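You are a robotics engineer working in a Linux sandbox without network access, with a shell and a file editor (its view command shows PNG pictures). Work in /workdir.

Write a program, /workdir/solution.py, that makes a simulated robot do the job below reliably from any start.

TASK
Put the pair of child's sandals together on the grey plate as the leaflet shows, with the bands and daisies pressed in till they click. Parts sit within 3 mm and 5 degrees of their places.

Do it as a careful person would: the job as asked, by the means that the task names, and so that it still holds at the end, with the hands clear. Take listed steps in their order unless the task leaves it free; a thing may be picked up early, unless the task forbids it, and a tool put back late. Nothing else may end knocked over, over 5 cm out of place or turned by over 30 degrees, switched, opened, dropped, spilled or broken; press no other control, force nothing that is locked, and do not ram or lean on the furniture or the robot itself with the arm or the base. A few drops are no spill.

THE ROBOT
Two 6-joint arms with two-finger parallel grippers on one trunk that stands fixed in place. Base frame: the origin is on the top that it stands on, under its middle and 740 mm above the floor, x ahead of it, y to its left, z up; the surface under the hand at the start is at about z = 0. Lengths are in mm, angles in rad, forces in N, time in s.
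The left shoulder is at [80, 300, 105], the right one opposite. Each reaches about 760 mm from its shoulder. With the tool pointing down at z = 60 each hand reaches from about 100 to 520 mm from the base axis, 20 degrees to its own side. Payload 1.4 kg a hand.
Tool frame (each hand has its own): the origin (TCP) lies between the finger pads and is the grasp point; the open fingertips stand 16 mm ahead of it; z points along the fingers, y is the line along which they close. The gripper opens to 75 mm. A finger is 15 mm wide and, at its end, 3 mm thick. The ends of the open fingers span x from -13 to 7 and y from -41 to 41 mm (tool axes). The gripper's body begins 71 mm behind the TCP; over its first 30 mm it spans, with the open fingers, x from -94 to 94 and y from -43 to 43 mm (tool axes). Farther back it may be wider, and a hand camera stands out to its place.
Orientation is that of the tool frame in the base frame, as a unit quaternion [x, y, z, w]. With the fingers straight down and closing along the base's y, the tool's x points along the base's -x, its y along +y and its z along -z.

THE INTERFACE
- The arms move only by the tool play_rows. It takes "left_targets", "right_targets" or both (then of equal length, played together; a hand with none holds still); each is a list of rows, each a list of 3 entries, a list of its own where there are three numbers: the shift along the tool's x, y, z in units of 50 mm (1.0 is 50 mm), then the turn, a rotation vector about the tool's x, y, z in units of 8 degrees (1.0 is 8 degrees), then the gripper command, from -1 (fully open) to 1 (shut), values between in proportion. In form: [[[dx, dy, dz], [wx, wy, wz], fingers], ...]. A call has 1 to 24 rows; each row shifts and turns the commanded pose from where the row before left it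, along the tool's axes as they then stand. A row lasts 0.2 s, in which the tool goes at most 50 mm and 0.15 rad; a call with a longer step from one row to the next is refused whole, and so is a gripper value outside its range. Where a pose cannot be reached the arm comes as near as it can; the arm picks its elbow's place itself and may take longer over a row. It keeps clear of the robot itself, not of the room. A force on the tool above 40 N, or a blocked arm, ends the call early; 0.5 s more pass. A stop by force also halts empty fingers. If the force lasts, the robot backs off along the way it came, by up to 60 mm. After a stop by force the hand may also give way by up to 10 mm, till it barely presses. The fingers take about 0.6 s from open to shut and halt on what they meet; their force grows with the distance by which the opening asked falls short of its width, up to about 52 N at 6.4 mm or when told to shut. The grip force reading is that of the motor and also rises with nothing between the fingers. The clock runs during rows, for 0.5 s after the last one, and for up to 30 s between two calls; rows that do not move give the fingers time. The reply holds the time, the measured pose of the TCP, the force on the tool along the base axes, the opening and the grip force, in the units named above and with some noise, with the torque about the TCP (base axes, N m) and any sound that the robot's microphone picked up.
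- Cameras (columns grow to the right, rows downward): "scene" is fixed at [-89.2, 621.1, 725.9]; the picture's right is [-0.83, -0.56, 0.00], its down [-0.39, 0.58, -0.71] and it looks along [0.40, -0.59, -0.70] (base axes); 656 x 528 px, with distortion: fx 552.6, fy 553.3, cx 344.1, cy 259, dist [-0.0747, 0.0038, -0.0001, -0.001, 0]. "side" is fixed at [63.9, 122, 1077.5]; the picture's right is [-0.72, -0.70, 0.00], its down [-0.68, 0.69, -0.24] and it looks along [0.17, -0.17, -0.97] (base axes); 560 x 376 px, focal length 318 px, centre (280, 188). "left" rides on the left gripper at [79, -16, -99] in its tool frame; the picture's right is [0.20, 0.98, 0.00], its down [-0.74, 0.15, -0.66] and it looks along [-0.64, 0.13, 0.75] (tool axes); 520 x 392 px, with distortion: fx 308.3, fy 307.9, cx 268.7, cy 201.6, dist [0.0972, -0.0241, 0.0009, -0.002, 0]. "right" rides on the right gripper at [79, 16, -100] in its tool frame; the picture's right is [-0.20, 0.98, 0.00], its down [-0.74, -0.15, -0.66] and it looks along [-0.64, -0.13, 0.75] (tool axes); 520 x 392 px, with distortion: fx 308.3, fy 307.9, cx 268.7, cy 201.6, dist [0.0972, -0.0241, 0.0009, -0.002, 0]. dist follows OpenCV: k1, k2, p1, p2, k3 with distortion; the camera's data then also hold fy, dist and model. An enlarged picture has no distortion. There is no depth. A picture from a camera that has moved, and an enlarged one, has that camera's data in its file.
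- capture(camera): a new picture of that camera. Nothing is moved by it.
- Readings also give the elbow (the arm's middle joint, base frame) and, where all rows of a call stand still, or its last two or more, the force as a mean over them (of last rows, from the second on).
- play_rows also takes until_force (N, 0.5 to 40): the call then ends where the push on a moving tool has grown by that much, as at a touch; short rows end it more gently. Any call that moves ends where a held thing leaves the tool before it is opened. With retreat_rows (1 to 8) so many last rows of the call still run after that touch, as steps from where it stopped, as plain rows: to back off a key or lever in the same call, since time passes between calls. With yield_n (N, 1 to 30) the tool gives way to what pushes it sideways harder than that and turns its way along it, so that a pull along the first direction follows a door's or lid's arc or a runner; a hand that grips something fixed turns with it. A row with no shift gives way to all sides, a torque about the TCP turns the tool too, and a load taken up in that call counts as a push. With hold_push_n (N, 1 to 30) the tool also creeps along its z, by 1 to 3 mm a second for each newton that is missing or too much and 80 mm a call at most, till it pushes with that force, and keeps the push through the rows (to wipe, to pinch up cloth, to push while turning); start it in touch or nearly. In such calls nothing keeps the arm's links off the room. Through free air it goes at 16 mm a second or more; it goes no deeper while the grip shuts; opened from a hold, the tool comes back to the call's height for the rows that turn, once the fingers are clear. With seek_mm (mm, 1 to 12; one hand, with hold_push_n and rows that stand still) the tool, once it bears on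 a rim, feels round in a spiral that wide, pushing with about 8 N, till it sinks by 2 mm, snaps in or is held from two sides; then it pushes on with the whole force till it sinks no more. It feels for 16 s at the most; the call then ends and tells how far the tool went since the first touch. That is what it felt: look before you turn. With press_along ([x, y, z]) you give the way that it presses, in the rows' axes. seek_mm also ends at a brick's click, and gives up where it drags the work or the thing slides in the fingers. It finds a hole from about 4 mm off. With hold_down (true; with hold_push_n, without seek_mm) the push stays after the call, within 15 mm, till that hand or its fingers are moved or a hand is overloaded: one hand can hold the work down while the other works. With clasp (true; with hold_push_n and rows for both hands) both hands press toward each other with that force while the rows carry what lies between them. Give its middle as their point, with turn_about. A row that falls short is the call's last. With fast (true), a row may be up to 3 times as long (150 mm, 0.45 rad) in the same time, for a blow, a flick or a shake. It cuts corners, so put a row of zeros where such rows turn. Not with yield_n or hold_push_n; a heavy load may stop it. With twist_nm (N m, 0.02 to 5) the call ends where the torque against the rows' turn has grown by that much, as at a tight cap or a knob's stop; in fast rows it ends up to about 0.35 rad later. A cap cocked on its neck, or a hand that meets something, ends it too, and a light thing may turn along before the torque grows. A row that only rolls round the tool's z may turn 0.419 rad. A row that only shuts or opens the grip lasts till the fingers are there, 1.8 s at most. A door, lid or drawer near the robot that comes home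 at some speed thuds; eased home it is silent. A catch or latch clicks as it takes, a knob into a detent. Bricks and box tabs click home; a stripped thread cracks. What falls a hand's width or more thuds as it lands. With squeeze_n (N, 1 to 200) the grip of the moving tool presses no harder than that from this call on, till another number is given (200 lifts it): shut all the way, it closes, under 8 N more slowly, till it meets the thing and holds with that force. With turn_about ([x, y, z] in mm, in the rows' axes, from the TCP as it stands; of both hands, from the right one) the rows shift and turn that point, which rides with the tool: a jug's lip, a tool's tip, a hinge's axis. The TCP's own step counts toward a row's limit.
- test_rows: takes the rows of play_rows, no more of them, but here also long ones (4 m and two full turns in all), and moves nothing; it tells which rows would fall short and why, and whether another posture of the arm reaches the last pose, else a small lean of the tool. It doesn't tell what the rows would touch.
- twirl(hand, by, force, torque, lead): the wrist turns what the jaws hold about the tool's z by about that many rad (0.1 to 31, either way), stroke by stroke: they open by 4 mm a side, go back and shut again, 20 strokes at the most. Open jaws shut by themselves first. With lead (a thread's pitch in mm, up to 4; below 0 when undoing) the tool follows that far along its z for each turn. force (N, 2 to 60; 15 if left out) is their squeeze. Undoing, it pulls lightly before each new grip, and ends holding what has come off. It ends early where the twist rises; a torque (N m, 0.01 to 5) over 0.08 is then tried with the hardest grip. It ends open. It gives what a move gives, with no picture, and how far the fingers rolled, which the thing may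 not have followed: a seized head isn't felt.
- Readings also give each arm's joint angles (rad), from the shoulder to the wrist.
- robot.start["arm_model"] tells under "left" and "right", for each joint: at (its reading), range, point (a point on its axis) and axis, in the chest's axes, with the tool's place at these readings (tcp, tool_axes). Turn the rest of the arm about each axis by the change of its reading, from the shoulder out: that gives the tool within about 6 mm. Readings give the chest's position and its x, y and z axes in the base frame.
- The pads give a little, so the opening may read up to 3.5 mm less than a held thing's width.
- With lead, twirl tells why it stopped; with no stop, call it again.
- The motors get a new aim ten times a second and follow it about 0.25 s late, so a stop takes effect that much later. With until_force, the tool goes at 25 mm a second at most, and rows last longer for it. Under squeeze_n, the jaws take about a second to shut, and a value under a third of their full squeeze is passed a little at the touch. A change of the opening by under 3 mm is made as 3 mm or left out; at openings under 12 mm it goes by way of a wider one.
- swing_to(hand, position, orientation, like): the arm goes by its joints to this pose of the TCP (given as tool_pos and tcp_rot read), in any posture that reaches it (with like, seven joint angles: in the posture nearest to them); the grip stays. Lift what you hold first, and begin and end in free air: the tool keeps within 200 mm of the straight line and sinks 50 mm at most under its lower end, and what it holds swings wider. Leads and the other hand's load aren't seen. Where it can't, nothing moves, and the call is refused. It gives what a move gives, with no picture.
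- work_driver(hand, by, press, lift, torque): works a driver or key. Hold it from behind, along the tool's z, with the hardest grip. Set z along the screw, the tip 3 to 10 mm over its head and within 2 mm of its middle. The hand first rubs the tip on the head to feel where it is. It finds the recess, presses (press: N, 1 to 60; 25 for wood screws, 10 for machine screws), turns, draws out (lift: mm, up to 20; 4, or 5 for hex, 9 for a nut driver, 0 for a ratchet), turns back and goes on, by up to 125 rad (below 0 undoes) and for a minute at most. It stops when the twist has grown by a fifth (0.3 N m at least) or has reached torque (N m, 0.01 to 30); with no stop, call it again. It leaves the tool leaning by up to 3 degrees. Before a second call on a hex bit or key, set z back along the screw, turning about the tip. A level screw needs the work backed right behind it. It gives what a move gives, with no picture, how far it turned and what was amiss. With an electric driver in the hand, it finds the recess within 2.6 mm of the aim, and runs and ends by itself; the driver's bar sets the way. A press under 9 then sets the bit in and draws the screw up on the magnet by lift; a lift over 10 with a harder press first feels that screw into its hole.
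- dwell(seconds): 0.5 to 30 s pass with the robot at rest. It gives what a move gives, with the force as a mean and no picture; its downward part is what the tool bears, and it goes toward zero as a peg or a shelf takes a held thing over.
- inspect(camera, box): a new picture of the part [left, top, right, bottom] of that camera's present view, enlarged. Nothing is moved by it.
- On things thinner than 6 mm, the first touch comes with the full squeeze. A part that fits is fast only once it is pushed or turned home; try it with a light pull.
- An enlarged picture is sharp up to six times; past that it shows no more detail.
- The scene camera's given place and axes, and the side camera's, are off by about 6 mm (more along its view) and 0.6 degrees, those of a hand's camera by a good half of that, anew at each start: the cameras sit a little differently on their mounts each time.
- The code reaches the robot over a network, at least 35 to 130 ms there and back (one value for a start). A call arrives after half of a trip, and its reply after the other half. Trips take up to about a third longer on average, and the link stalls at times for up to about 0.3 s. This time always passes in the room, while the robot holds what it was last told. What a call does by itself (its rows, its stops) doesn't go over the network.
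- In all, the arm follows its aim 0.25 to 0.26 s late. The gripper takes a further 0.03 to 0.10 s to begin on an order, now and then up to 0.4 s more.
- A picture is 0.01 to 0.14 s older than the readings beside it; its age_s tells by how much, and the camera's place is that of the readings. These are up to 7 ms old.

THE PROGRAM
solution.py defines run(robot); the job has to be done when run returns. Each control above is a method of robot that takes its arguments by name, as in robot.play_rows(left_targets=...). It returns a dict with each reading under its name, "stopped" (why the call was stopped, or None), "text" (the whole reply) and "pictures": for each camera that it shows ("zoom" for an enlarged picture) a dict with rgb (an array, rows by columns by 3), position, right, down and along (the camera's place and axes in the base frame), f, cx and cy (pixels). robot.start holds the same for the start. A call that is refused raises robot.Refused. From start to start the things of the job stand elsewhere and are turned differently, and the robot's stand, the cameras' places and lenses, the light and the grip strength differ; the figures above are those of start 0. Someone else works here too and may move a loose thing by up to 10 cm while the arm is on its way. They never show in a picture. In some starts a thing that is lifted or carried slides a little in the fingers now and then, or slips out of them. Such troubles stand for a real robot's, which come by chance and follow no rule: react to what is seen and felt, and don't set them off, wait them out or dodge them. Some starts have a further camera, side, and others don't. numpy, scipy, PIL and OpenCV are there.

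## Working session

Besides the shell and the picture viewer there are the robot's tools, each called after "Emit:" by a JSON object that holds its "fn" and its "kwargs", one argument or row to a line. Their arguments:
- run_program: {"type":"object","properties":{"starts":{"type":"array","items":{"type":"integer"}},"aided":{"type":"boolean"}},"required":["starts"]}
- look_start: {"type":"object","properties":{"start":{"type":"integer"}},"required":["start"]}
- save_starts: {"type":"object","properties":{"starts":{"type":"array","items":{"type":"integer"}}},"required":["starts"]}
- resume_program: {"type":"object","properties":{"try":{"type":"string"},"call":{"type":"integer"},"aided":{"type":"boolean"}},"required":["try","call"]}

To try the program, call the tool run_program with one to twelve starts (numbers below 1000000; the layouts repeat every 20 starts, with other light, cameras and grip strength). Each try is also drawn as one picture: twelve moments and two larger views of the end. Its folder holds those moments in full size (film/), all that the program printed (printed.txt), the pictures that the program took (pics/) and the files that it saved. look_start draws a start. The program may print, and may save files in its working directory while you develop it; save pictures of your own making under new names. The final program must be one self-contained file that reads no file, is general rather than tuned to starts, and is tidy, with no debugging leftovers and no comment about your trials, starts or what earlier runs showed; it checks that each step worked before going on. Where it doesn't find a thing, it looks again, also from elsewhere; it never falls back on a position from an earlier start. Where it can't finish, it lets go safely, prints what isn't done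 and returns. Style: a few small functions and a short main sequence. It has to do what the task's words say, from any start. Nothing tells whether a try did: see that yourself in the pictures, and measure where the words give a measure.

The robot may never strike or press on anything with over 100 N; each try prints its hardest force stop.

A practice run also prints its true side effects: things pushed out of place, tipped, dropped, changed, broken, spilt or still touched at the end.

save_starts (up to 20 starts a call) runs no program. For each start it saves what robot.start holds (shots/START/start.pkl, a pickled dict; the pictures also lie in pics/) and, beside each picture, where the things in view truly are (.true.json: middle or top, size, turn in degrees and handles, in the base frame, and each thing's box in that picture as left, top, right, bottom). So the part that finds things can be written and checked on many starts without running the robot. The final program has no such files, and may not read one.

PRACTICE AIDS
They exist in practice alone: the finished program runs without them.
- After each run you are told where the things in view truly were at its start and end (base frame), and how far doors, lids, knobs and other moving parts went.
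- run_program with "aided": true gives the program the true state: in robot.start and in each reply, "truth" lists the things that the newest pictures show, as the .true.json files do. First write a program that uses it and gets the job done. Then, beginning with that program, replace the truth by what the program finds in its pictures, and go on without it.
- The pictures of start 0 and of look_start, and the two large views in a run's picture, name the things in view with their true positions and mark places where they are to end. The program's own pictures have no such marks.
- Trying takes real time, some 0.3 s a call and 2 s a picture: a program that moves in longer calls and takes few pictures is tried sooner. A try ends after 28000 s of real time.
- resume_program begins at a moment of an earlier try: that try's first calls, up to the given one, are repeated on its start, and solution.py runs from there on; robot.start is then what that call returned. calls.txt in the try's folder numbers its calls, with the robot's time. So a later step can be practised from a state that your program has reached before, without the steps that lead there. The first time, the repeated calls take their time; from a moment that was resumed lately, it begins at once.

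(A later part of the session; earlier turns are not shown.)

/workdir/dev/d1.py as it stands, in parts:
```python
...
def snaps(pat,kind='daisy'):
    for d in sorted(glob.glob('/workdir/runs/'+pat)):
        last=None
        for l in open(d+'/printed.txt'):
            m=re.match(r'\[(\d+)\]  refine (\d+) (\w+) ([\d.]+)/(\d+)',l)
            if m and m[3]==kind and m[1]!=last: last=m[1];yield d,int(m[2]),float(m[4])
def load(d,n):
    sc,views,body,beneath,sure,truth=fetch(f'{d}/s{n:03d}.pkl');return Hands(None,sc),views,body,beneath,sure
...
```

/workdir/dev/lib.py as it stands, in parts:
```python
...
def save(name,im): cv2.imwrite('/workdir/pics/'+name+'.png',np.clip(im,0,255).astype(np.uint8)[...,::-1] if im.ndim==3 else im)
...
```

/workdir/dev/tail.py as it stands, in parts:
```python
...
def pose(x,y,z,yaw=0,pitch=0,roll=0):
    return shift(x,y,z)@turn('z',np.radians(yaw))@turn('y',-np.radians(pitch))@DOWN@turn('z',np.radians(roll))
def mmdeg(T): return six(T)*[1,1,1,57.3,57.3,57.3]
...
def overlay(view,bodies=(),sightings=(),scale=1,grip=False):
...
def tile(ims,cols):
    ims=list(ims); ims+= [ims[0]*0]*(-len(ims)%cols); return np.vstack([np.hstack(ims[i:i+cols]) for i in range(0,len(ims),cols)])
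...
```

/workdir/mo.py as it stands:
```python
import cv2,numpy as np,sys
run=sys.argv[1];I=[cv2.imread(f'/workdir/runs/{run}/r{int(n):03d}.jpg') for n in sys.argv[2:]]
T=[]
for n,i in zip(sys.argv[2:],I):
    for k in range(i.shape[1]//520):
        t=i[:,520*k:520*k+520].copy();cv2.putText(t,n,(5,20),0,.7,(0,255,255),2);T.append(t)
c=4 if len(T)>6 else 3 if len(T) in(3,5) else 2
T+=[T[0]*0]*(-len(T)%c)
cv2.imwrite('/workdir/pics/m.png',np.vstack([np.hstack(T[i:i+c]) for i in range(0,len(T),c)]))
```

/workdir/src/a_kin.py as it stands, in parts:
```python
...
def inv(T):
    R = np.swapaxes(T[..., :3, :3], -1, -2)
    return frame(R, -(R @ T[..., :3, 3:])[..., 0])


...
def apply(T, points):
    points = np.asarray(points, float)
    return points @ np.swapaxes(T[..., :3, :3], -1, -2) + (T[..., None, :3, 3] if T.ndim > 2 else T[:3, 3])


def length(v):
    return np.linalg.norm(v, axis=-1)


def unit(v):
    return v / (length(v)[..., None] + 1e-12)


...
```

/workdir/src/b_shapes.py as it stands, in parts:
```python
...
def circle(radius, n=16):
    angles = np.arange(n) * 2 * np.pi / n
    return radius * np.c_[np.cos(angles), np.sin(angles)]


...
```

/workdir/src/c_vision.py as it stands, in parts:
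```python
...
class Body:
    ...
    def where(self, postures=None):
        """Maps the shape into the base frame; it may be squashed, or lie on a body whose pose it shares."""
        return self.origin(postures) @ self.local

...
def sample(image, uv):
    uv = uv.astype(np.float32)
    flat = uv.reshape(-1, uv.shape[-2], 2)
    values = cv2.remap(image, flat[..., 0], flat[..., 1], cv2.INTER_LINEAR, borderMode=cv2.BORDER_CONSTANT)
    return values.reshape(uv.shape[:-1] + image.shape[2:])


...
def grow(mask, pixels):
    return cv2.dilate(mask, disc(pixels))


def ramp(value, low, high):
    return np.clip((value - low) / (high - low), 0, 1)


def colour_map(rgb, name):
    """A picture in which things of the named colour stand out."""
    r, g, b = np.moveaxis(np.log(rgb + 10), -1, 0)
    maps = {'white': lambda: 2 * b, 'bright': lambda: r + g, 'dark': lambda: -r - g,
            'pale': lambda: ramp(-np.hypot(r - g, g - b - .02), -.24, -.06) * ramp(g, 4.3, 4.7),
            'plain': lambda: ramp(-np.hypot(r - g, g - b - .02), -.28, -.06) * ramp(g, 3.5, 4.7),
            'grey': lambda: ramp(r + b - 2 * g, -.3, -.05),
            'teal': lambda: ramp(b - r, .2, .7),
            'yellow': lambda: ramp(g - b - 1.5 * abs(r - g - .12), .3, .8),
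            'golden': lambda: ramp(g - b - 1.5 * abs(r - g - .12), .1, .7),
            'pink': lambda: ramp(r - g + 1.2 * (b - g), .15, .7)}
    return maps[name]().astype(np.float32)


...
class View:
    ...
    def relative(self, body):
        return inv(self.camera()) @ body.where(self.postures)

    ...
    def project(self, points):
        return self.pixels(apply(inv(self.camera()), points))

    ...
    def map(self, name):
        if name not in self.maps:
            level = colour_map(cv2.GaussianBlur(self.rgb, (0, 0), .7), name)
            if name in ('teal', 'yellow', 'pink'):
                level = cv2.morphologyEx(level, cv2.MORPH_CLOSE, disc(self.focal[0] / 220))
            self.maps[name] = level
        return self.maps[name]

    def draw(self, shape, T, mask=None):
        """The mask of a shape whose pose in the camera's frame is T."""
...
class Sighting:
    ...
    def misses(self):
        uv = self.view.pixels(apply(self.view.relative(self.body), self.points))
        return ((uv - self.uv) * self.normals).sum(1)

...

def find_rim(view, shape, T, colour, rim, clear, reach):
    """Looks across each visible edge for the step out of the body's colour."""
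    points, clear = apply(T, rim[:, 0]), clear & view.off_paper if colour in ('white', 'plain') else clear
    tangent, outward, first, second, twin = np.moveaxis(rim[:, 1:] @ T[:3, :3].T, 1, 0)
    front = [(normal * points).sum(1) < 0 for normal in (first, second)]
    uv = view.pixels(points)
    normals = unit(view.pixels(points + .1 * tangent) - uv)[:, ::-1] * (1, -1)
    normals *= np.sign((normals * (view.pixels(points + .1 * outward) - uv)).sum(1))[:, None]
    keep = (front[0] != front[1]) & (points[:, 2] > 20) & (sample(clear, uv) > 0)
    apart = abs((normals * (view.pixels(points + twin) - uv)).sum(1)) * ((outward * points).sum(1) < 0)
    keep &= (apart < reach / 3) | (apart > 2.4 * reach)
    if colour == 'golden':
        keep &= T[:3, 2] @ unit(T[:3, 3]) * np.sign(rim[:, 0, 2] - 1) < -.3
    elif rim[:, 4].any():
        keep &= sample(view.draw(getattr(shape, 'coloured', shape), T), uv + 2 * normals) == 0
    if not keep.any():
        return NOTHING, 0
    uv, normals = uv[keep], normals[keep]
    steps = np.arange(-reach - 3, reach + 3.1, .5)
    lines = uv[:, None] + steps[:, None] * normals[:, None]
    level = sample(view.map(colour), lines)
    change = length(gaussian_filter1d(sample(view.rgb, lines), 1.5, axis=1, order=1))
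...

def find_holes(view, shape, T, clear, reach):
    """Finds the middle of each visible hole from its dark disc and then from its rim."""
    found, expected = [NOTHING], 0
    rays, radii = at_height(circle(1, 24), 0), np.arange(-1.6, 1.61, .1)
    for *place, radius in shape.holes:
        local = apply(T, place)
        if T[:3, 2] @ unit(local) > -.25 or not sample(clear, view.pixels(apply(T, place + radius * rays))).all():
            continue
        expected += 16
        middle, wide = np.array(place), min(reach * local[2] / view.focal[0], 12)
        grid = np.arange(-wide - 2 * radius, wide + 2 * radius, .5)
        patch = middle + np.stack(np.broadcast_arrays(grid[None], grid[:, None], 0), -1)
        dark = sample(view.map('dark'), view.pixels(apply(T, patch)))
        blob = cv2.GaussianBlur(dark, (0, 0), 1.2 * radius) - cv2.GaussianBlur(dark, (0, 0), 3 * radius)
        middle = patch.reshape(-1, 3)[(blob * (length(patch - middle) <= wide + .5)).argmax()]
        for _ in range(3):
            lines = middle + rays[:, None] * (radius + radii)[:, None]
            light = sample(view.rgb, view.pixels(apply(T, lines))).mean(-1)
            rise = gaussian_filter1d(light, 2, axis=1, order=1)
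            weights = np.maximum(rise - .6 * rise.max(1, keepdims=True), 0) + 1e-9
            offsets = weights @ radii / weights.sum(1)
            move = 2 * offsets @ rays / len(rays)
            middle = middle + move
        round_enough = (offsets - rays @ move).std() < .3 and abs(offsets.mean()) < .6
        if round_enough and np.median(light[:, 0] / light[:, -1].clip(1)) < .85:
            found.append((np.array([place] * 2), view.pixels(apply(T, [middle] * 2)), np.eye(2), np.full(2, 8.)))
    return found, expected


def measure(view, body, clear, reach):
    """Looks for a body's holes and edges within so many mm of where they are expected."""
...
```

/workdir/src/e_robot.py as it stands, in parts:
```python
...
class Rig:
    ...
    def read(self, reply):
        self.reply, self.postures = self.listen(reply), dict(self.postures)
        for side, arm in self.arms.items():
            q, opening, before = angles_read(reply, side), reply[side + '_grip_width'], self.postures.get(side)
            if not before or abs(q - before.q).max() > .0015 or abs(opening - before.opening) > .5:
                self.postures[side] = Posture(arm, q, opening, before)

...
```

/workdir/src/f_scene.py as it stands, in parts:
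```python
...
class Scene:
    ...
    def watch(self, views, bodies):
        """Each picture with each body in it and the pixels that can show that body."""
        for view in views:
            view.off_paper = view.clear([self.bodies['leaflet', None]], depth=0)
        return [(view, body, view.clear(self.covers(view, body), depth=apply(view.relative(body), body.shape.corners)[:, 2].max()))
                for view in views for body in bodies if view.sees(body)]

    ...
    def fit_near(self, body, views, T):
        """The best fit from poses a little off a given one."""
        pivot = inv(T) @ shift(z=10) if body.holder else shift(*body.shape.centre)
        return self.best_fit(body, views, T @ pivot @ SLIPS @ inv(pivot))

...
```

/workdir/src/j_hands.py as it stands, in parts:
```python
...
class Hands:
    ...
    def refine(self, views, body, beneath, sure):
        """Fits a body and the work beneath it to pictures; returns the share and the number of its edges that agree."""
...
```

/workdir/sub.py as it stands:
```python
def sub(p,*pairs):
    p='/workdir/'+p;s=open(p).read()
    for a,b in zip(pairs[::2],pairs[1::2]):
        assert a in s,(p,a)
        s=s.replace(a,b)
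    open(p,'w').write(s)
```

```bash
cd /workdir; python mo.py 047_start55 145 168 169 170 171 172; cat src/e_robot.py
```

```text
# ---------------------------------------------------------------- moving and looking

DEAD_BAND = np.array([.5, 3, 1.2, 6.2, 7, 7]) / 1000
OUT_OF_REACH = 'a place is out of reach'


class Trouble(Exception):
    """A step that did not work."""


def other(side):
    return 'left' if side == 'right' else 'right'


def angles_read(reply, side):
    return np.array(reply[side + '_joint angles'])[[0, 1, 3, 4, 5, 6]]


def between(A, B, n):
    """Poses on the straight way from A to B, without A."""
    way, shares = six(inv(A) @ B), np.arange(1, n + 1) / n
    return np.array([A @ nudge(way * share) for share in shares])


def rows_needed(poses, step):
    moves = np.array([six(T) for T in inv(poses[:-1]) @ poses[1:]])
    return int(len(moves) * max(length(moves[:, :3]).max() / step, length(moves[:, 3:]).max() / .14)) + 1


def lag_after(lag, commands):
    """How far each joint's command lies ahead of its reading, held back by friction, after it followed these commands."""
    commands = np.nan_to_num(commands)
    for step in np.diff(commands, axis=0):
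        lag = np.clip(lag + step, -DEAD_BAND, DEAD_BAND)
    return lag + .33 * np.clip(commands[-1] - lag, -.015, .015)


class Rig:
    """The robot and its latest readings. It is given true poses and joint angles, not those that its motors read."""

    def __init__(self, robot):
        self.robot, self.postures = robot, {}
        self.lenses = {side: robot.start['pictures'][side] for side in SIDE}
        self.arms = {side: Arm(side, inv(links(side, angles_read(robot.start, side))[-1]) @ camera_pose(lens))
                     for side, lens in self.lenses.items()}
        self.fingers, self.balance = dict.fromkeys(SIDE, -1.), dict.fromkeys(SIDE, 1.)
        self.lag, self.clicks = dict.fromkeys(SIDE, np.zeros(6)), 0
        self.read(robot.start)

    def listen(self, reply):
        self.clicks += any(sound in str(reply.get('heard')) for sound in ('snap', 'click'))
        return reply

    def read(self, reply):
        self.reply, self.postures = self.listen(reply), dict(self.postures)
        for side, arm in self.arms.items():
            q, opening, before = angles_read(reply, side), reply[side + '_grip_width'], self.postures.get(side)
            if not before or abs(q - before.q).max() > .0015 or abs(opening - before.opening) > .5:
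                self.postures[side] = Posture(arm, q, opening, before)

    def tool(self, side):
        return self.postures[side].tool()

    def opening(self, side):
        return self.reply[side + '_grip_width']

    def reading_for(self, side, angles):
        return angles - self.arms[side].bend(angles) - self.postures[side].play.value

    def commanded(self, side):
        return angles_read(self.reply, side) + self.lag[side]

    def play(self, side, poses, **options):
        """Plays rows from the commanded pose through the poses, and tells why the robot stopped, if it did."""
        poses = np.array([links(side, self.commanded(side))[-1], *poses])
        moves = [six(T) for T in inv(poses[:-1]) @ poses[1:]]
        rows = [[list(move[:3] / 50), list(move[3:] / DEGREE / 8), self.fingers[side]] for move in moves]
        for first in range(0, len(rows), 24):
            self.read(self.robot.play_rows(**{side + '_targets': rows[first:first + 24]}, **options))
            if self.reply['stopped']:
                self.lag[side] = np.zeros(6)
                return self.reply['stopped']
        self.stay(side)
        self.lag[side] = lag_after(self.lag[side], inverse(side, poses) - angles_read(self.reply, side))
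        return None

    def swing(self, side, path):
        """Moves by the joints through a list of joint angles."""
        corners, way = [self.commanded(side)] + [self.reading_for(side, angles) for angles in path], []
        for a, b in zip(corners, corners[1:]):
            way += list(np.linspace(a, b, rows_needed(links(side, np.linspace(a, b, 9))[-1], 45) + 1)[1:])
        return self.play(side, links(side, np.array(way))[-1])

    def go(self, side, T, step=15, **options):
        """Moves a tool straight to a pose as far as it reaches, by so many mm a row at most, and tells why it fell short."""
        way = self.arms[side].angles(between(self.tool(side), T, 10))
        reached = np.flatnonzero(self.arms[side].slack(way) > 0)
        if not len(reached):
            return OUT_OF_REACH
        now, aim = angles_read(self.reply, side), self.reading_for(side, way[reached[-1]])
        lead = np.where(abs(aim - now) > .0015, DEAD_BAND * np.sign(aim - now), self.lag[side])
        ends = links(side, np.array([self.commanded(side), aim + lead]))[-1]
        return self.play(side, between(*ends, rows_needed(ends, step)), **options) or (OUT_OF_REACH if reached[-1] < 9 else None)

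    def stay(self, side, **options):
        self.read(self.robot.play_rows(**{side + '_targets': [[[0, 0, 0], [0, 0, 0], self.fingers[side]]]}, **options))

    def set_fingers(self, side, opening, **options):
        self.fingers[side] = float(np.clip(1 - opening / 37.5, -1, 1))
        self.stay(side, **options)
        if not opening:
            self.stay(side)

    def look(self, side, points=None):
        """A picture of a hand's camera, enlarged around the points if some are given."""
        if points is None:
            reply = self.robot.capture(camera=side)
        else:
            lens = self.lenses[side]
            size = np.array(lens['rgb'].shape[1::-1])
            local = apply(inv(self.tool(side) @ self.arms[side].mount.T), points)
            uv = np.clip(local[:, :2] / local[:, 2:].clip(10) * lens['f'] + (lens['cx'], lens['cy']), 0, size)
            half = size / 2 * np.clip(((np.ptp(uv, axis=0) + 24) / size).max(), .25, 1)
            middle = np.clip((uv.min(0) + uv.max(0)) / 2, half, size - half)
            reply = self.robot.inspect(camera=side, box=[int(round(v)) for v in (*(middle - half), *(middle + half))])
        return View(next(iter(self.listen(reply)['pictures'].values())), side, self.postures, self.balance[side])
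```

View /workdir/pics/m.png

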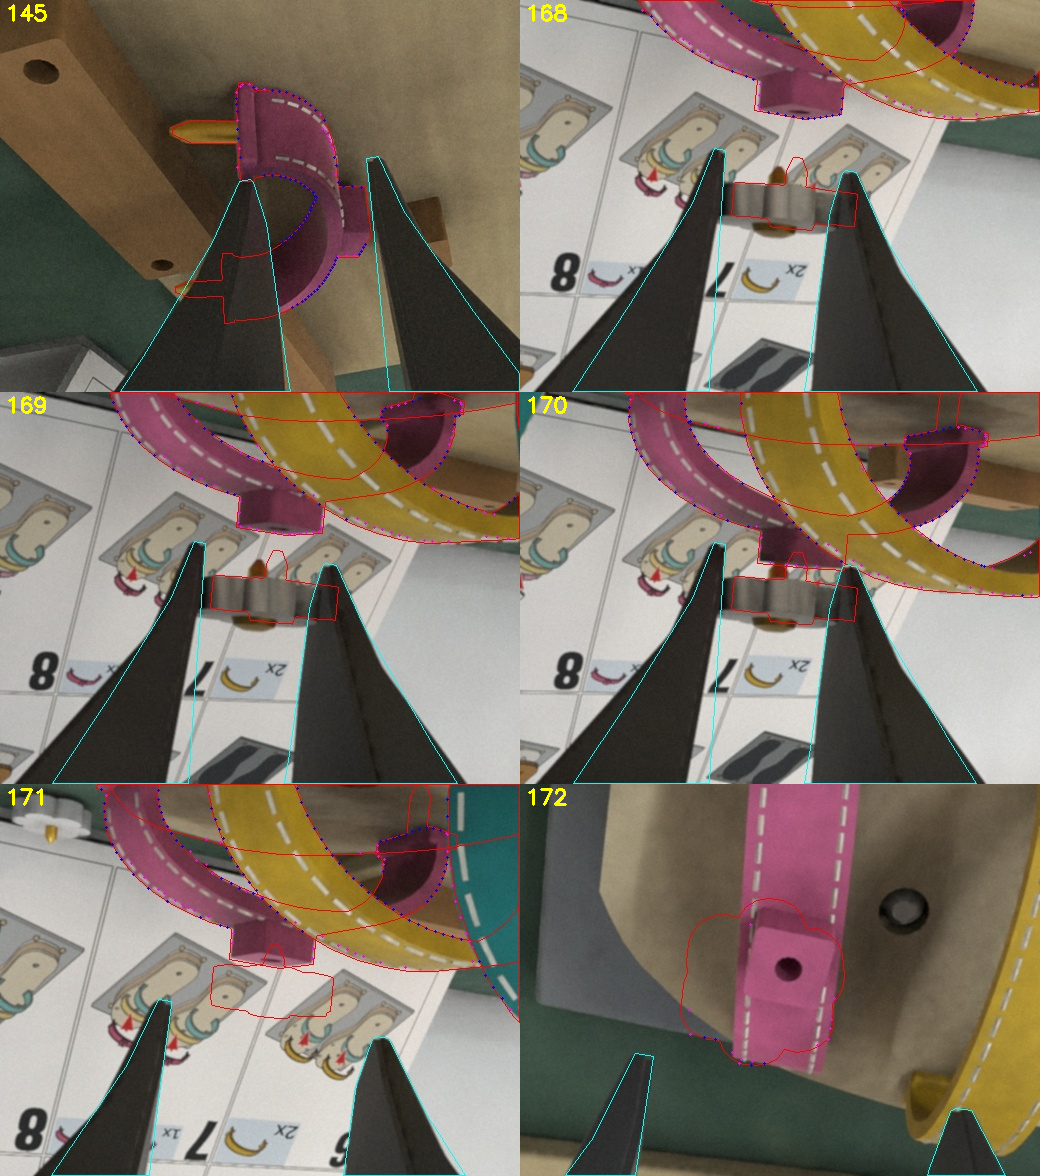

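```bash
cd /workdir; cat dev/d1.py; cat dev/d9.py; sed -n 80,140p dev/tail.py; cat dev/devrun.py
```

```text
from lib import *
import lib,re
nop=lambda *a,**k:None
lib.dbg_record=lib.dbg_refine=lib.dbg=nop
def snaps(pat,kind='daisy'):
    for d in sorted(glob.glob('/workdir/runs/'+pat)):
        last=None
        for l in open(d+'/printed.txt'):
            m=re.match(r'\[(\d+)\]  refine (\d+) (\w+) ([\d.]+)/(\d+)',l)
            if m and m[3]==kind and m[1]!=last: last=m[1];yield d,int(m[2]),float(m[4])
def load(d,n):
    sc,views,body,beneath,sure,truth=fetch(f'{d}/s{n:03d}.pkl');return Hands(None,sc),views,body,beneath,sure
if __name__=='__main__':
    ims=[]
    for d,n in [('041_start5',180),('041_start5',183),('041_start10',156),('041_start18',139),('041_start15',165),('035_start8',150),('038_start13',150),('041_start14',196)]:
        try: H,views,body,beneath,sure=load('/workdir/runs/'+d,n)
        except Exception as e: print(d,n,e);continue
        for v in views:
            c=v.project(apply(body.where(v.postures),body.shape.centre));r=int(20*v.focal[0]/length(apply(v.relative(body),body.shape.centre)))
            crop=lambda im:cv2.resize(cv2.getRectSubPix(im.astype(np.float32),(2*r,2*r),tuple(c)),(160,160))
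            rgb=cv2.GaussianBlur(v.rgb,(0,0),.7);R,G,B=np.moveaxis(np.log(rgb+10),-1,0)
            ne=ramp(-np.hypot(R-G,G-B-.02),-.3,-.06)*ramp(G,3.8,4.2)
            ims.append(np.vstack([crop(v.rgb)]+[crop(np.dstack([m*255]*3)) for m in (v.map('pale'),ne)]))
    save('m',tile(ims,8))
from fake import *
def trial(st,T,side='left'):
    rig,sc,views=scene_of(st);del views;t0=time.time()
    for b in sc.bodies.values(): b.local=np.eye(4)
    rig.robot=Fake(rig);rig.lag=dict.fromkeys(SIDE,np.zeros(6));rig.clicks=0;rig.fingers=dict.fromkeys(SIDE,-1.);rig.read(rig.robot.reply())
    hands=Hands(rig,sc);NOTES.clear()
    for k,b in sc.bodies.items():
        if k[0] in ORDER and k!=('daisy',side): b.pose.T=goal_of(sc,*k)
    p=Part(hands,'daisy',side);p.clicks_before=0
    if T is not None:
        p.body.pose.T=T;pts=apply(T,p.body.shape.cloud);T[2,3]+=(Relief(sc.others(p.body)).under(pts,1)-pts[:,2]).max()
    try:
        for _ in range(10):
            p.advance()
            if p.is_home(): break
        else: NOTES.append('STUCK')
    except Trouble as e: NOTES.append(str(e).upper())
    print(st,round(time.time()-t0),T is not None and mmdeg(T).round(),' '.join(NOTES),flush=True)
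r=np.random.default_rng(int(sys.argv[1]))
if sys.argv[1]=='0': trial(9,None)
for k in range(9):
    st=r.choice(NEW);T=shift(r.uniform(220,460),r.uniform(-380,380))@turn('z',r.uniform(0,6.3))@turn('x',np.radians([180,155,90][k%3]))@turn('z',r.uniform(0,6.3))
    trial(int(st),T,['left','right'][k%2])


import json,traceback
LOG=dict(n=0,pic=0,last=0,verbose=1)
def dbg(*a):
    print(f"[{LOG['n']}]",*a)
    if a[0]=='TROUBLE': LOG['troubles']=LOG.get('troubles',0)+1
def dbg_miss(p): dbg('   miss',mmdeg(inv(p.goal()@p.turned)@p.hands.pose_of(p.body)).round(1),round(p.miss()[0],1))
def dbg_way(side,way):
    if not way or len(way)>1: dbg('way',side,way and len(way))
def dbg_text(r):
    t=[l for l in r['text'].split('\n') if not any(l.startswith(k) for k in ('left','right','chest','clock'))]
    dbg('TEXT',t,{k:v for k,v in r.items() if not k.startswith(('left','right','chest','clock','text','pictures','truth','stopped'))})
def dbg_refine(views,bodies,before,S):
    LOG['pic']+=1
    dbg(' refine',LOG['pic'],' | '.join('%s %.2f/%d %s'%(b.kind,*support(S,b),np.round(werr(b.origin(views[0].postures),T),1).tolist() if i<2 else '') for i,(b,T) in enumerate(zip(bodies,before))))
    dump('r%03d'%LOG['pic'],tile([cv2.resize(overlay(v,bodies,S,grip=True),(520,392),interpolation=cv2.INTER_AREA) for v in views],len(views)))
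TRUTH={}
def dbg_record(hands,views,body,beneath,sure):
    store('s%03d.pkl'%(LOG['pic']+1),(hands.scene,views,body,list(beneath),sure,list(TRUTH.values())),None,hands.scene.shapes)
class Counted:
    def __init__(s,r): s.r=r;s.start=r.start;s.Refused=r.Refused
    def __getattr__(s,k):
        def f(**kw):
            LOG['n']+=1
            if k not in('capture','inspect'): LOG['last']=LOG['n']
            r=getattr(s.r,k)(**kw)
            if r.get('pictures'): TRUTH.update({t['name']+str(np.sign(t['centre'][1]) if 0 else i if ('band' in t['name'] or 'daisy' in t['name']) else ''):t for i,t in enumerate(r.get('truth') or [])})
            else: TRUTH.clear()
            if r.get('heard') or r.get('stopped'): LOG.setdefault('events',[]).append((LOG['n'],r.get('heard'),r.get('stopped')))
            if r.get('heard'): dbg('HEARD',r['heard'])
            return r
        return f
def checkpoint(hands,tag):
    store(f"cp{LOG['last']}.pkl",hands,hands.rig.robot,hands.scene.shapes);print('== checkpoint',LOG['last'],tag,'t=%.0f'%hands.rig.reply['clock'])
def begin(robot):
    robot=Counted(robot);cfg=json.load(open('/workdir/dev/cfg.json'))
    if cfg.get('cp') and robot.start['clock']>1:
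        hands=fetch('/workdir/runs/%s/cp%d.pkl'%tuple(cfg['cp']),robot);LOG['n']=LOG['last']=cfg['cp'][1];hands.rig.__dict__.setdefault('lag',dict.fromkeys(SIDE,np.zeros(6)));hands.rig.__dict__.setdefault('clicks',0);hands.rig.read(robot.start)
        shapes=hands.scene.shapes=make_shapes()
        for k,b in hands.scene.bodies.items(): b.shape=shapes[k if k[1] else k[0]];b.local=getattr(b,'local',np.eye(4))
    else:
        rig=Rig(robot);hands=Hands(rig,survey(rig))
    return hands,cfg
def dbg_error(e):
    if 'hands' in LOG and type(e) is not Enough: store('t%d.pkl'%LOG['n'],LOG['hands'],LOG['hands'].rig.robot,LOG['hands'].scene.shapes)
    if type(e) not in (Trouble,Enough): traceback.print_exc(file=sys.stdout,limit=-3);LOG['errors']=LOG.get('errors',0)+1
class Enough(Exception): pass
def dbg_part(p):
    LOG['hands']=p.hands;n=sum(b.pose is p.plate.pose for b in p.scene.others(p.plate))
    checkpoint(p.hands,(n,p.body.kind,p.body.side))
    if n>=LOG['cfg'].get('last',14): raise Enough('enough')
real_run,real_survey,real_order,real_Rig=run,survey,in_order,Rig
def run(robot):
    global survey,in_order
    robot=Counted(robot);cfg=LOG['cfg']=json.load(open('/workdir/dev/cfg.json'))
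    if cfg.get('cp') and robot.start['clock']>1:
        hands,_=begin(robot.r)
        try:
            for p in real_order(hands):
                if p.body.pose is not p.plate.pose: dbg_part(p);p.assemble()
        except Exception as e: dbg_error(e);print('STOPPED',e)
        withdraw(hands)
    else: real_run(robot)
    print('.'+' '*1450)
    print('clicks',LOG['hands'].rig.clicks,'troubles',LOG.get('troubles',0),'errors',LOG.get('errors',0),'heard',[(n,h) for n,h,_ in LOG.get('events',[]) if h and h!='snap'])
```

```bash
cd /workdir; python - <<'E'
from sub import sub
sub('src/c_vision.py','''        keep &= T[:3, 2] @ unit(T[:3, 3]) * np.sign(rim[:, 0, 2] - 1) < -.3
''','''        before_petals = T[:3, 2] @ unit(T[:3, 3]) * np.sign(rim[:, 0, 2] - 1) < -.3
        keep &= before_petals | (sample(grow(view.draw(shape.coloured, T), 2), uv) == 0)
''')
E
cat > dev/d14.py <<'E'
from d1 import *
new=lib.find_rim
ns=dict(vars(lib));src=open('/tmp/src_047/c_vision.py').read();exec(src[src.index('def find_rim'):src.index('def find_holes')],ns);old=ns['find_rim']
tot=[]
for pat in sys.argv[1:]:
  for d,n,sh in snaps(pat):
    out=[]
    for f in (old,new):
        lib.find_rim=f
        H,views,body,beneath,sure=load(d,n)
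        s=H.refine(views,body,beneath,sure);out.append((s,apply(body.where(views[0].postures),[0,0,-6.])))
    diff=length(out[0][1]-out[1][1]);tot.append((out[0][0][0],out[1][0][0],diff))
    if diff>.7 or abs(out[0][0][0]-out[1][0][0])>.08: print(d[-11:],n,len(views),body.holder,np.round(out[0][0],2),np.round(out[1][0],2),round(diff,1),flush=True)
print(len(tot),np.mean(tot,0))
E
cd dev; (timeout 560 python d14.py '047_start5[2-7]' > /tmp/a.txt 2>&1 &  timeout 560 python d14.py '047_start5[89]' '047_start6*' > /tmp/b.txt 2>&1; wait); cat /tmp/a.txt /tmp/b.txt
```

```text
047_start52 149 2 right [ 0.85 82.  ] [ 0.77 84.  ] 0.5
047_start52 151 2 right [ 0.88 86.  ] [ 0.79 86.  ] 0.1
047_start53 154 2 right [ 0.83 82.  ] [ 0.73 80.  ] 0.0
047_start55 165 1 left [ 0.7 41. ] [ 0.52 49.  ] 2.1
047_start55 167 1 left [0.5 0. ] [ 0.5 17. ] 3.6
047_start55 168 1 left [0.5 0. ] [ 0.38 13.  ] 3.8
047_start55 169 1 left [0.5 0. ] [ 0.38 13.  ] 3.8
047_start55 170 1 left [0.5 0. ] [0.5 8. ] 1.9
047_start55 171 1 None [0.5 0. ] [0.12 0.  ] 0.0
153 [0.86 0.84 0.11]
047_start65 142 2 right [ 0.77 65.  ] [ 0.75 74.  ] 0.9
047_start65 144 2 right [ 0.83 68.  ] [ 0.73 68.  ] 0.0
120 [0.88 0.88 0.01]
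```

```bash
cd /workdir; cat > dev/d15.py <<'E'
from d1 import *
ims=[]
for a in sys.argv[1:]:
    d,n=a.split(':');H,views,body,beneath,sure=load('/workdir/runs/'+d,int(n))
    print(a,H.refine(views,body,beneath,sure))
    for v,b,c in H.scene.watch(views,[body]):
        s=measure(v,b,c,1)
        cen=v.project(apply(body.where(v.postures),body.shape.centre));r=int(17*v.focal[0]/length(apply(v.relative(body),body.shape.centre)))
        im=overlay(v,[b],[s],3)
        crop=lambda im,k:cv2.resize(cv2.getRectSubPix(im.astype(np.float32),(2*r*k,2*r*k),tuple((cen+.5)*k-.5)),(300,300),interpolation=cv2.INTER_AREA)
        ims.append(np.vstack([crop(im,3),crop(np.dstack([v.map('golden')*255]*3),1)]))
save('m',tile(ims,min(6,len(ims))))
E
cd dev; python d15.py 047_start55:165 047_start55:168 047_start52:149 047_start53:154
```

```text
047_start55:165 (np.float64(0.52), np.float64(49.0))
047_start55:168 (np.float64(0.38095238095238093), np.float64(13.0))
047_start52:149 (np.float64(0.7699115044247787), np.float64(84.0))
047_start53:154 (np.float64(0.7280701754385965), np.float64(80.0))
```

View /workdir/pics/m.png

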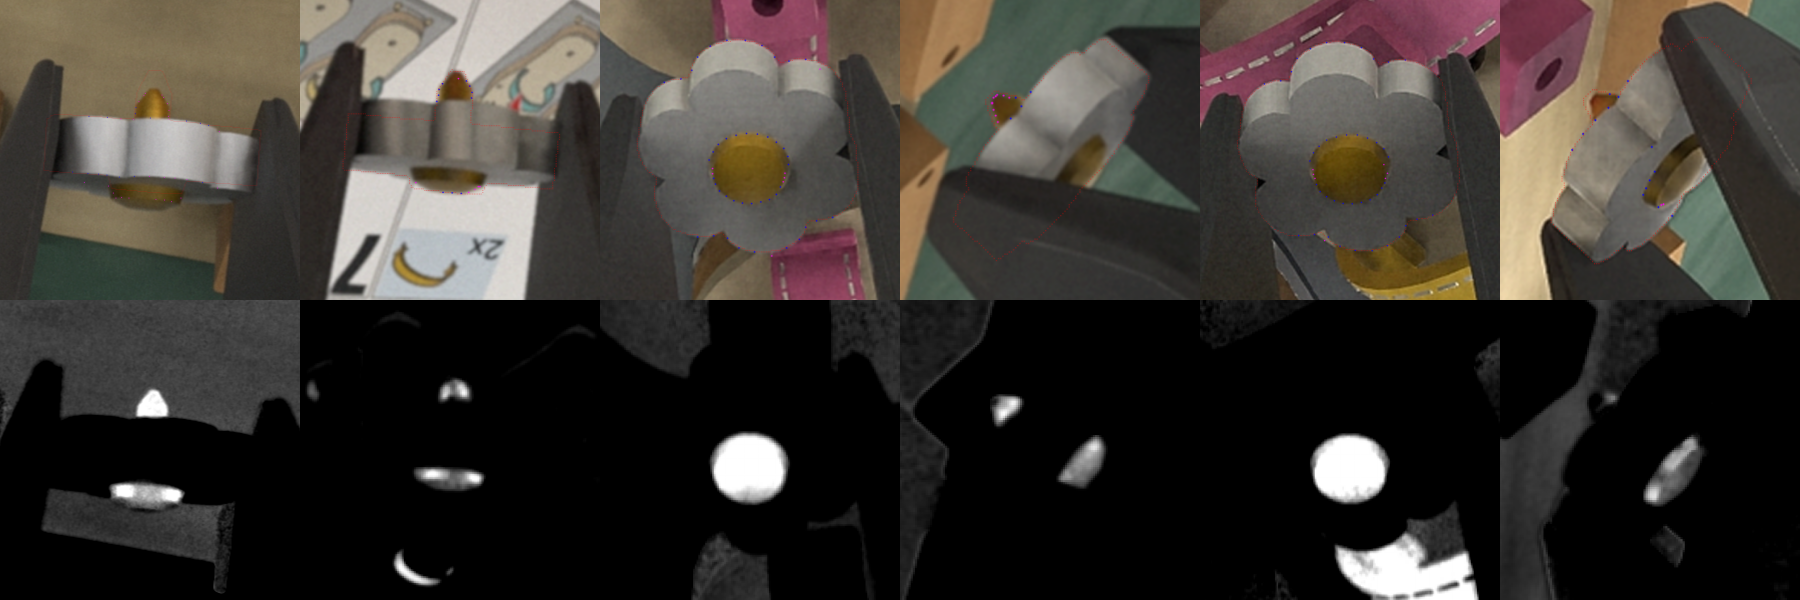

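```bash
cd /workdir; python - <<'E'
from sub import sub
sub('src/c_vision.py',"ramp(g - b - 1.5 * abs(r - g - .12), .1, .7)","ramp(g - b, .15, .85)")
sub('dev/d14.py',"src.index('def find_holes')],ns);","src.index('def find_holes')],ns);exec(src[src.index('def colour_map'):src.index('def nearer_part')],ns);cm={ns['find_rim']:ns['colour_map'],new:lib.colour_map};","lib.find_rim=f","lib.find_rim=f;lib.colour_map=cm[f]")
E
cd dev; (timeout 560 python d14.py '047_start5[2-7]' > /tmp/a.txt 2>&1 &  timeout 560 python d14.py '047_start5[89]' '047_start6*' > /tmp/b.txt 2>&1; wait); cat /tmp/a.txt /tmp/b.txt;  python d15.py 047_start55:165 047_start55:168 047_start55:169 047_start55:170
```

```text
047_start52 152 2 right [ 0.83 77.  ] [ 0.75 76.  ] 0.0
047_start55 165 1 left [ 0.7 41. ] [ 0.53 51.  ] 2.4
047_start55 167 1 left [0.5 0. ] [ 0.54 19.  ] 3.9
047_start55 168 1 left [0.5 0. ] [ 0.6 21. ] 3.9
047_start55 169 1 left [0.5 0. ] [ 0.55 20.  ] 3.9
047_start55 170 1 left [0.5 0. ] [0.6 9. ] 1.8
047_start55 171 1 None [0.5 0. ] [0.12 0.  ] 0.0
153 [0.86 0.85 0.13]
047_start65 142 2 right [ 0.77 65.  ] [ 0.79 78.  ] 0.9
047_start65 150 1 None [0.06 4.  ] [0.07 5.  ] 0.8
120 [0.88 0.88 0.03]
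047_start55:165 (np.float64(0.5346534653465347), np.float64(51.0))
047_start55:168 (np.float64(0.6), np.float64(21.0))
047_start55:169 (np.float64(0.5476190476190477), np.float64(20.0))
047_start55:170 (np.float64(0.6), np.float64(9.0))
```

View /workdir/pics/m.png

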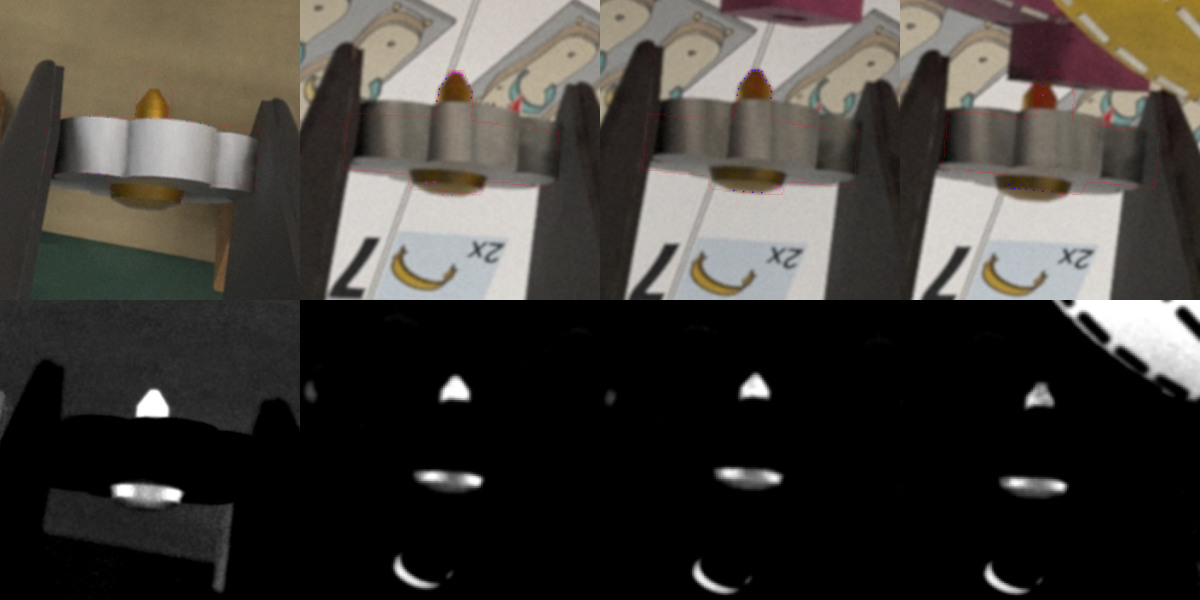

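```bash
cd /workdir; cat > dev/d16.py <<'E'
from d1 import *
ims=[]
d,n=sys.argv[1].split(':');H,views,body,beneath,sure=load('/workdir/runs/'+d,int(n))
T0=body.pose.T;print(mmdeg(T0))
def show():
    for v,b,c in H.scene.watch(views,[body]):
        s=measure(v,b,c,1)
        cen=v.project(apply(body.where(v.postures),body.shape.centre));r=int(17*v.focal[0]/length(apply(v.relative(body),body.shape.centre)))
        im=overlay(v,[b],[],3,grip=True)
        for p,m in zip(s.uv,s.misses()): cv2.circle(im,tuple(np.round((p+.5)*3-.5).astype(int)),3,(0,0,255) if abs(m)<1.5*s.tolerance else (255,0,255),-1)
        ims.append(cv2.resize(cv2.getRectSubPix(im.astype(np.float32),(6*r,6*r),tuple((cen+.5)*3-.5)),(600,600),interpolation=cv2.INTER_AREA))
show()
print(H.refine(views,body,beneath,sure),mmdeg(inv(T0)@body.pose.T),body.pose.T[:3,3]);show()
f=H.scene.fit_near(body,views,T0);body.pose.T=f[2];print(f[:2],H.refine(views,body,beneath,sure),mmdeg(inv(T0)@body.pose.T),body.pose.T[:3,3]);show()
save('m',tile(ims,3))
E
cd dev; python d16.py 047_start55:165
```

```text
[   2.12    0.     13.12   35.16 -131.22  -14.56]
(np.float64(0.5346534653465347), np.float64(51.0)) [-0.78 -1.38  1.01 -7.41  3.12 -0.1 ] [ 2.37 -0.8  11.44]
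(np.float64(0.7142857142857143), np.float64(62.0)) (np.float64(0.651685393258427), np.float64(55.0)) [ 7.74  5.26  0.84 -1.38 -4.   -9.71] [-5.07  0.68 19.13]
```

View /workdir/pics/m.png

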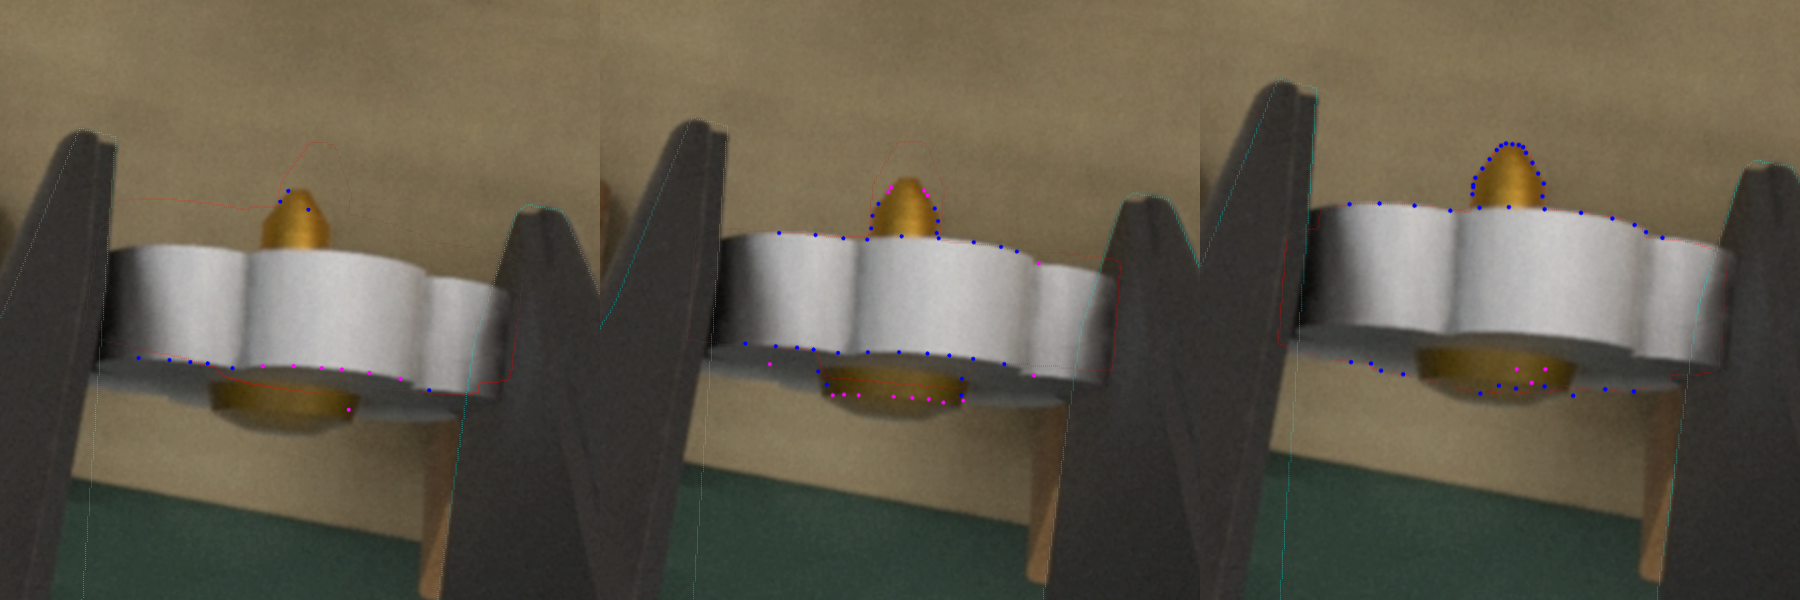

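```bash
cd /workdir; cat dev/fake.py | head -70; cat > dev/d17.py <<'E'
from d1 import *
for d in sorted(glob.glob('/workdir/runs/04[147]_*')):
    out=[]
    for l in open(d+'/printed.txt'):
        m=re.match(r'\[(\d+)\]  refine (\d+) (\w+) .*\|',l)
        if m: 
            im=cv2.imread(f'{d}/r{int(m[2]):03d}.jpg',cv2.IMREAD_REDUCED_GRAYSCALE_8);last=(m[3],int(m[2]),im.shape[1]//65)
        if re.match(r'\[\d+\] in ',l) and last[2]==1: out.append(last[:2])
    if out: print(d[-11:],out)
E
cd dev; python d17.py
```

```text
from v7 import *
import traceback
import lib
NOTES=[]
class Fake:
    Refused=type('Refused',(Exception,),{})
    def __init__(s,rig): s.T={h:links(h,REST)[-1] for h in SIDE};s.w={h:75. for h in SIDE};s.clock=0;s.hold={}
    def reply(s):
        r=dict(stopped=None,clock=s.clock)
        for h in SIDE: r[h+'_joint angles']=np.insert(inverse(h,s.T[h]),2,0);r[h+'_grip_width']=s.w[h];r[h+'_grip_force']=0;r[h+'_ft_force']=0
        return r
    def play_rows(s,until_force=None,squeeze_n=None,**k):
        (h,rows),=k.items();h=h[:-8];assert len(rows)<=24
        for d,w,f in rows:
            assert length(np.array(d))<=1 and length(np.array(w))*8*DEGREE<=.15
            s.T[h]=s.T[h]@nudge(np.r_[np.array(d)*50,np.array(w)*8*DEGREE]);s.w[h]=max((1-f)*37.5,s.hold.get(h,0));s.clock+=.2
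            if slack(inverse(h,s.T[h]))<-.0: NOTES.append('LIMIT')
        s.clock+=.5
        return s.reply()
lib.DEAD_BAND=np.zeros(6)
nop=lambda *a,**k:None
lib.dbg=lib.dbg_miss=nop
lib.dbg_way=lambda side,way:NOTES.append('noway') if not way else None
def look_at(self,body,sides,beneath=(),sure=None):
    if len(beneath) and len(sides)<2 and body.holder and NOTES[-1]!='1cam': NOTES.append('1cam')
Hands.look_at=look_at;Hands.is_turned_over=Hands.search=nop
_take=Hands.take
def take(self,side,body,grasps,i,cameras,skew=np.eye(4)):
    self.rig.robot.hold[side]=grasps.widths[i];NOTES.append(side[0].upper()+('p' if grasps.widths[i]<5 else '')+'%d'%np.degrees(np.arccos(-self.rig.tool(side)[2,2]))+('e%.2f'%self.rig.postures[side].q[2])*bool(self.rig.postures[side].q[2]<.95)+'!'*bool(grasps.costs[i]>1.99)+'SKEW'*bool(skew[1,1]<.999));_take(self,side,body,grasps,i,cameras,skew)
    body.pose.T=nudge(rng.normal(0,1,6)*spread(1,2))@body.pose.T
Hands.take=take
_lg=Hands.let_go
def let_go(self,side,opening): self.rig.robot.hold[side]=0;_lg(self,side,opening)
Hands.let_go=let_go
lib.dbg_record=nop
def lower(self,cameras,aside):
    side=self.body.holder;self.hands.look_at(self.body,cameras,self.beneath())
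    self.rig.go(side,self.tool_at(0));self.rig.go(side,self.tool_at(0));NOTES.append('>%d'%np.degrees(np.arccos(-self.rig.tool(side)[2,2])));return True
Part.lower=lower
_pr=Part.press
def press(self):
    side,touch=self.plan.pressing();NOTES.append('P'+side[0]+'%d'%np.degrees(np.arccos(-touch[2,2])));self.rig.clicks+=1;_pr(self)
Part.press=press
_pd=Part.put_down
def put_down(self): NOTES.append('DOWN');_pd(self);self.body.pose.T=shift(z=5)@self.body.pose.T
Part.put_down=put_down
rng=np.random.default_rng(0)
if __name__=='__main__':
  for st in [int(a) for a in sys.argv[1:]] or NEW+OLD:
    rig,sc,views=scene_of(st);del views;t0=time.time()
    for b in sc.bodies.values(): b.local=np.eye(4)
    rig.robot=Fake(rig);rig.lag=dict.fromkeys(SIDE,np.zeros(6));rig.clicks=0;rig.fingers=dict.fromkeys(SIDE,-1.);rig.read(rig.robot.reply())
    hands=Hands(rig,sc);NOTES.clear()
    for p in in_order(hands):
            NOTES.append('| '+p.body.kind[:2]+p.body.side[0]);p.clicks_before=rig.clicks
            try:
                for _ in range(8):
                    p.advance()
                    if not p.body.holder and p.is_home(): break
                else: NOTES.append('STUCK')
            except Trouble as e:
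                NOTES.append(str(e).upper())
                for h in SIDE: rig.robot.T[h]=links(h,PARKED)[-1]
                rig.read(rig.robot.reply());p.body.holder=None;p.body.pose.T=p.goal();p.turned=np.eye(4)
            p.join()
    print(st,round(time.time()-t0),round(rig.robot.clock),' '.join(NOTES),flush=True)
047_start55 [('daisy', 169)]
```

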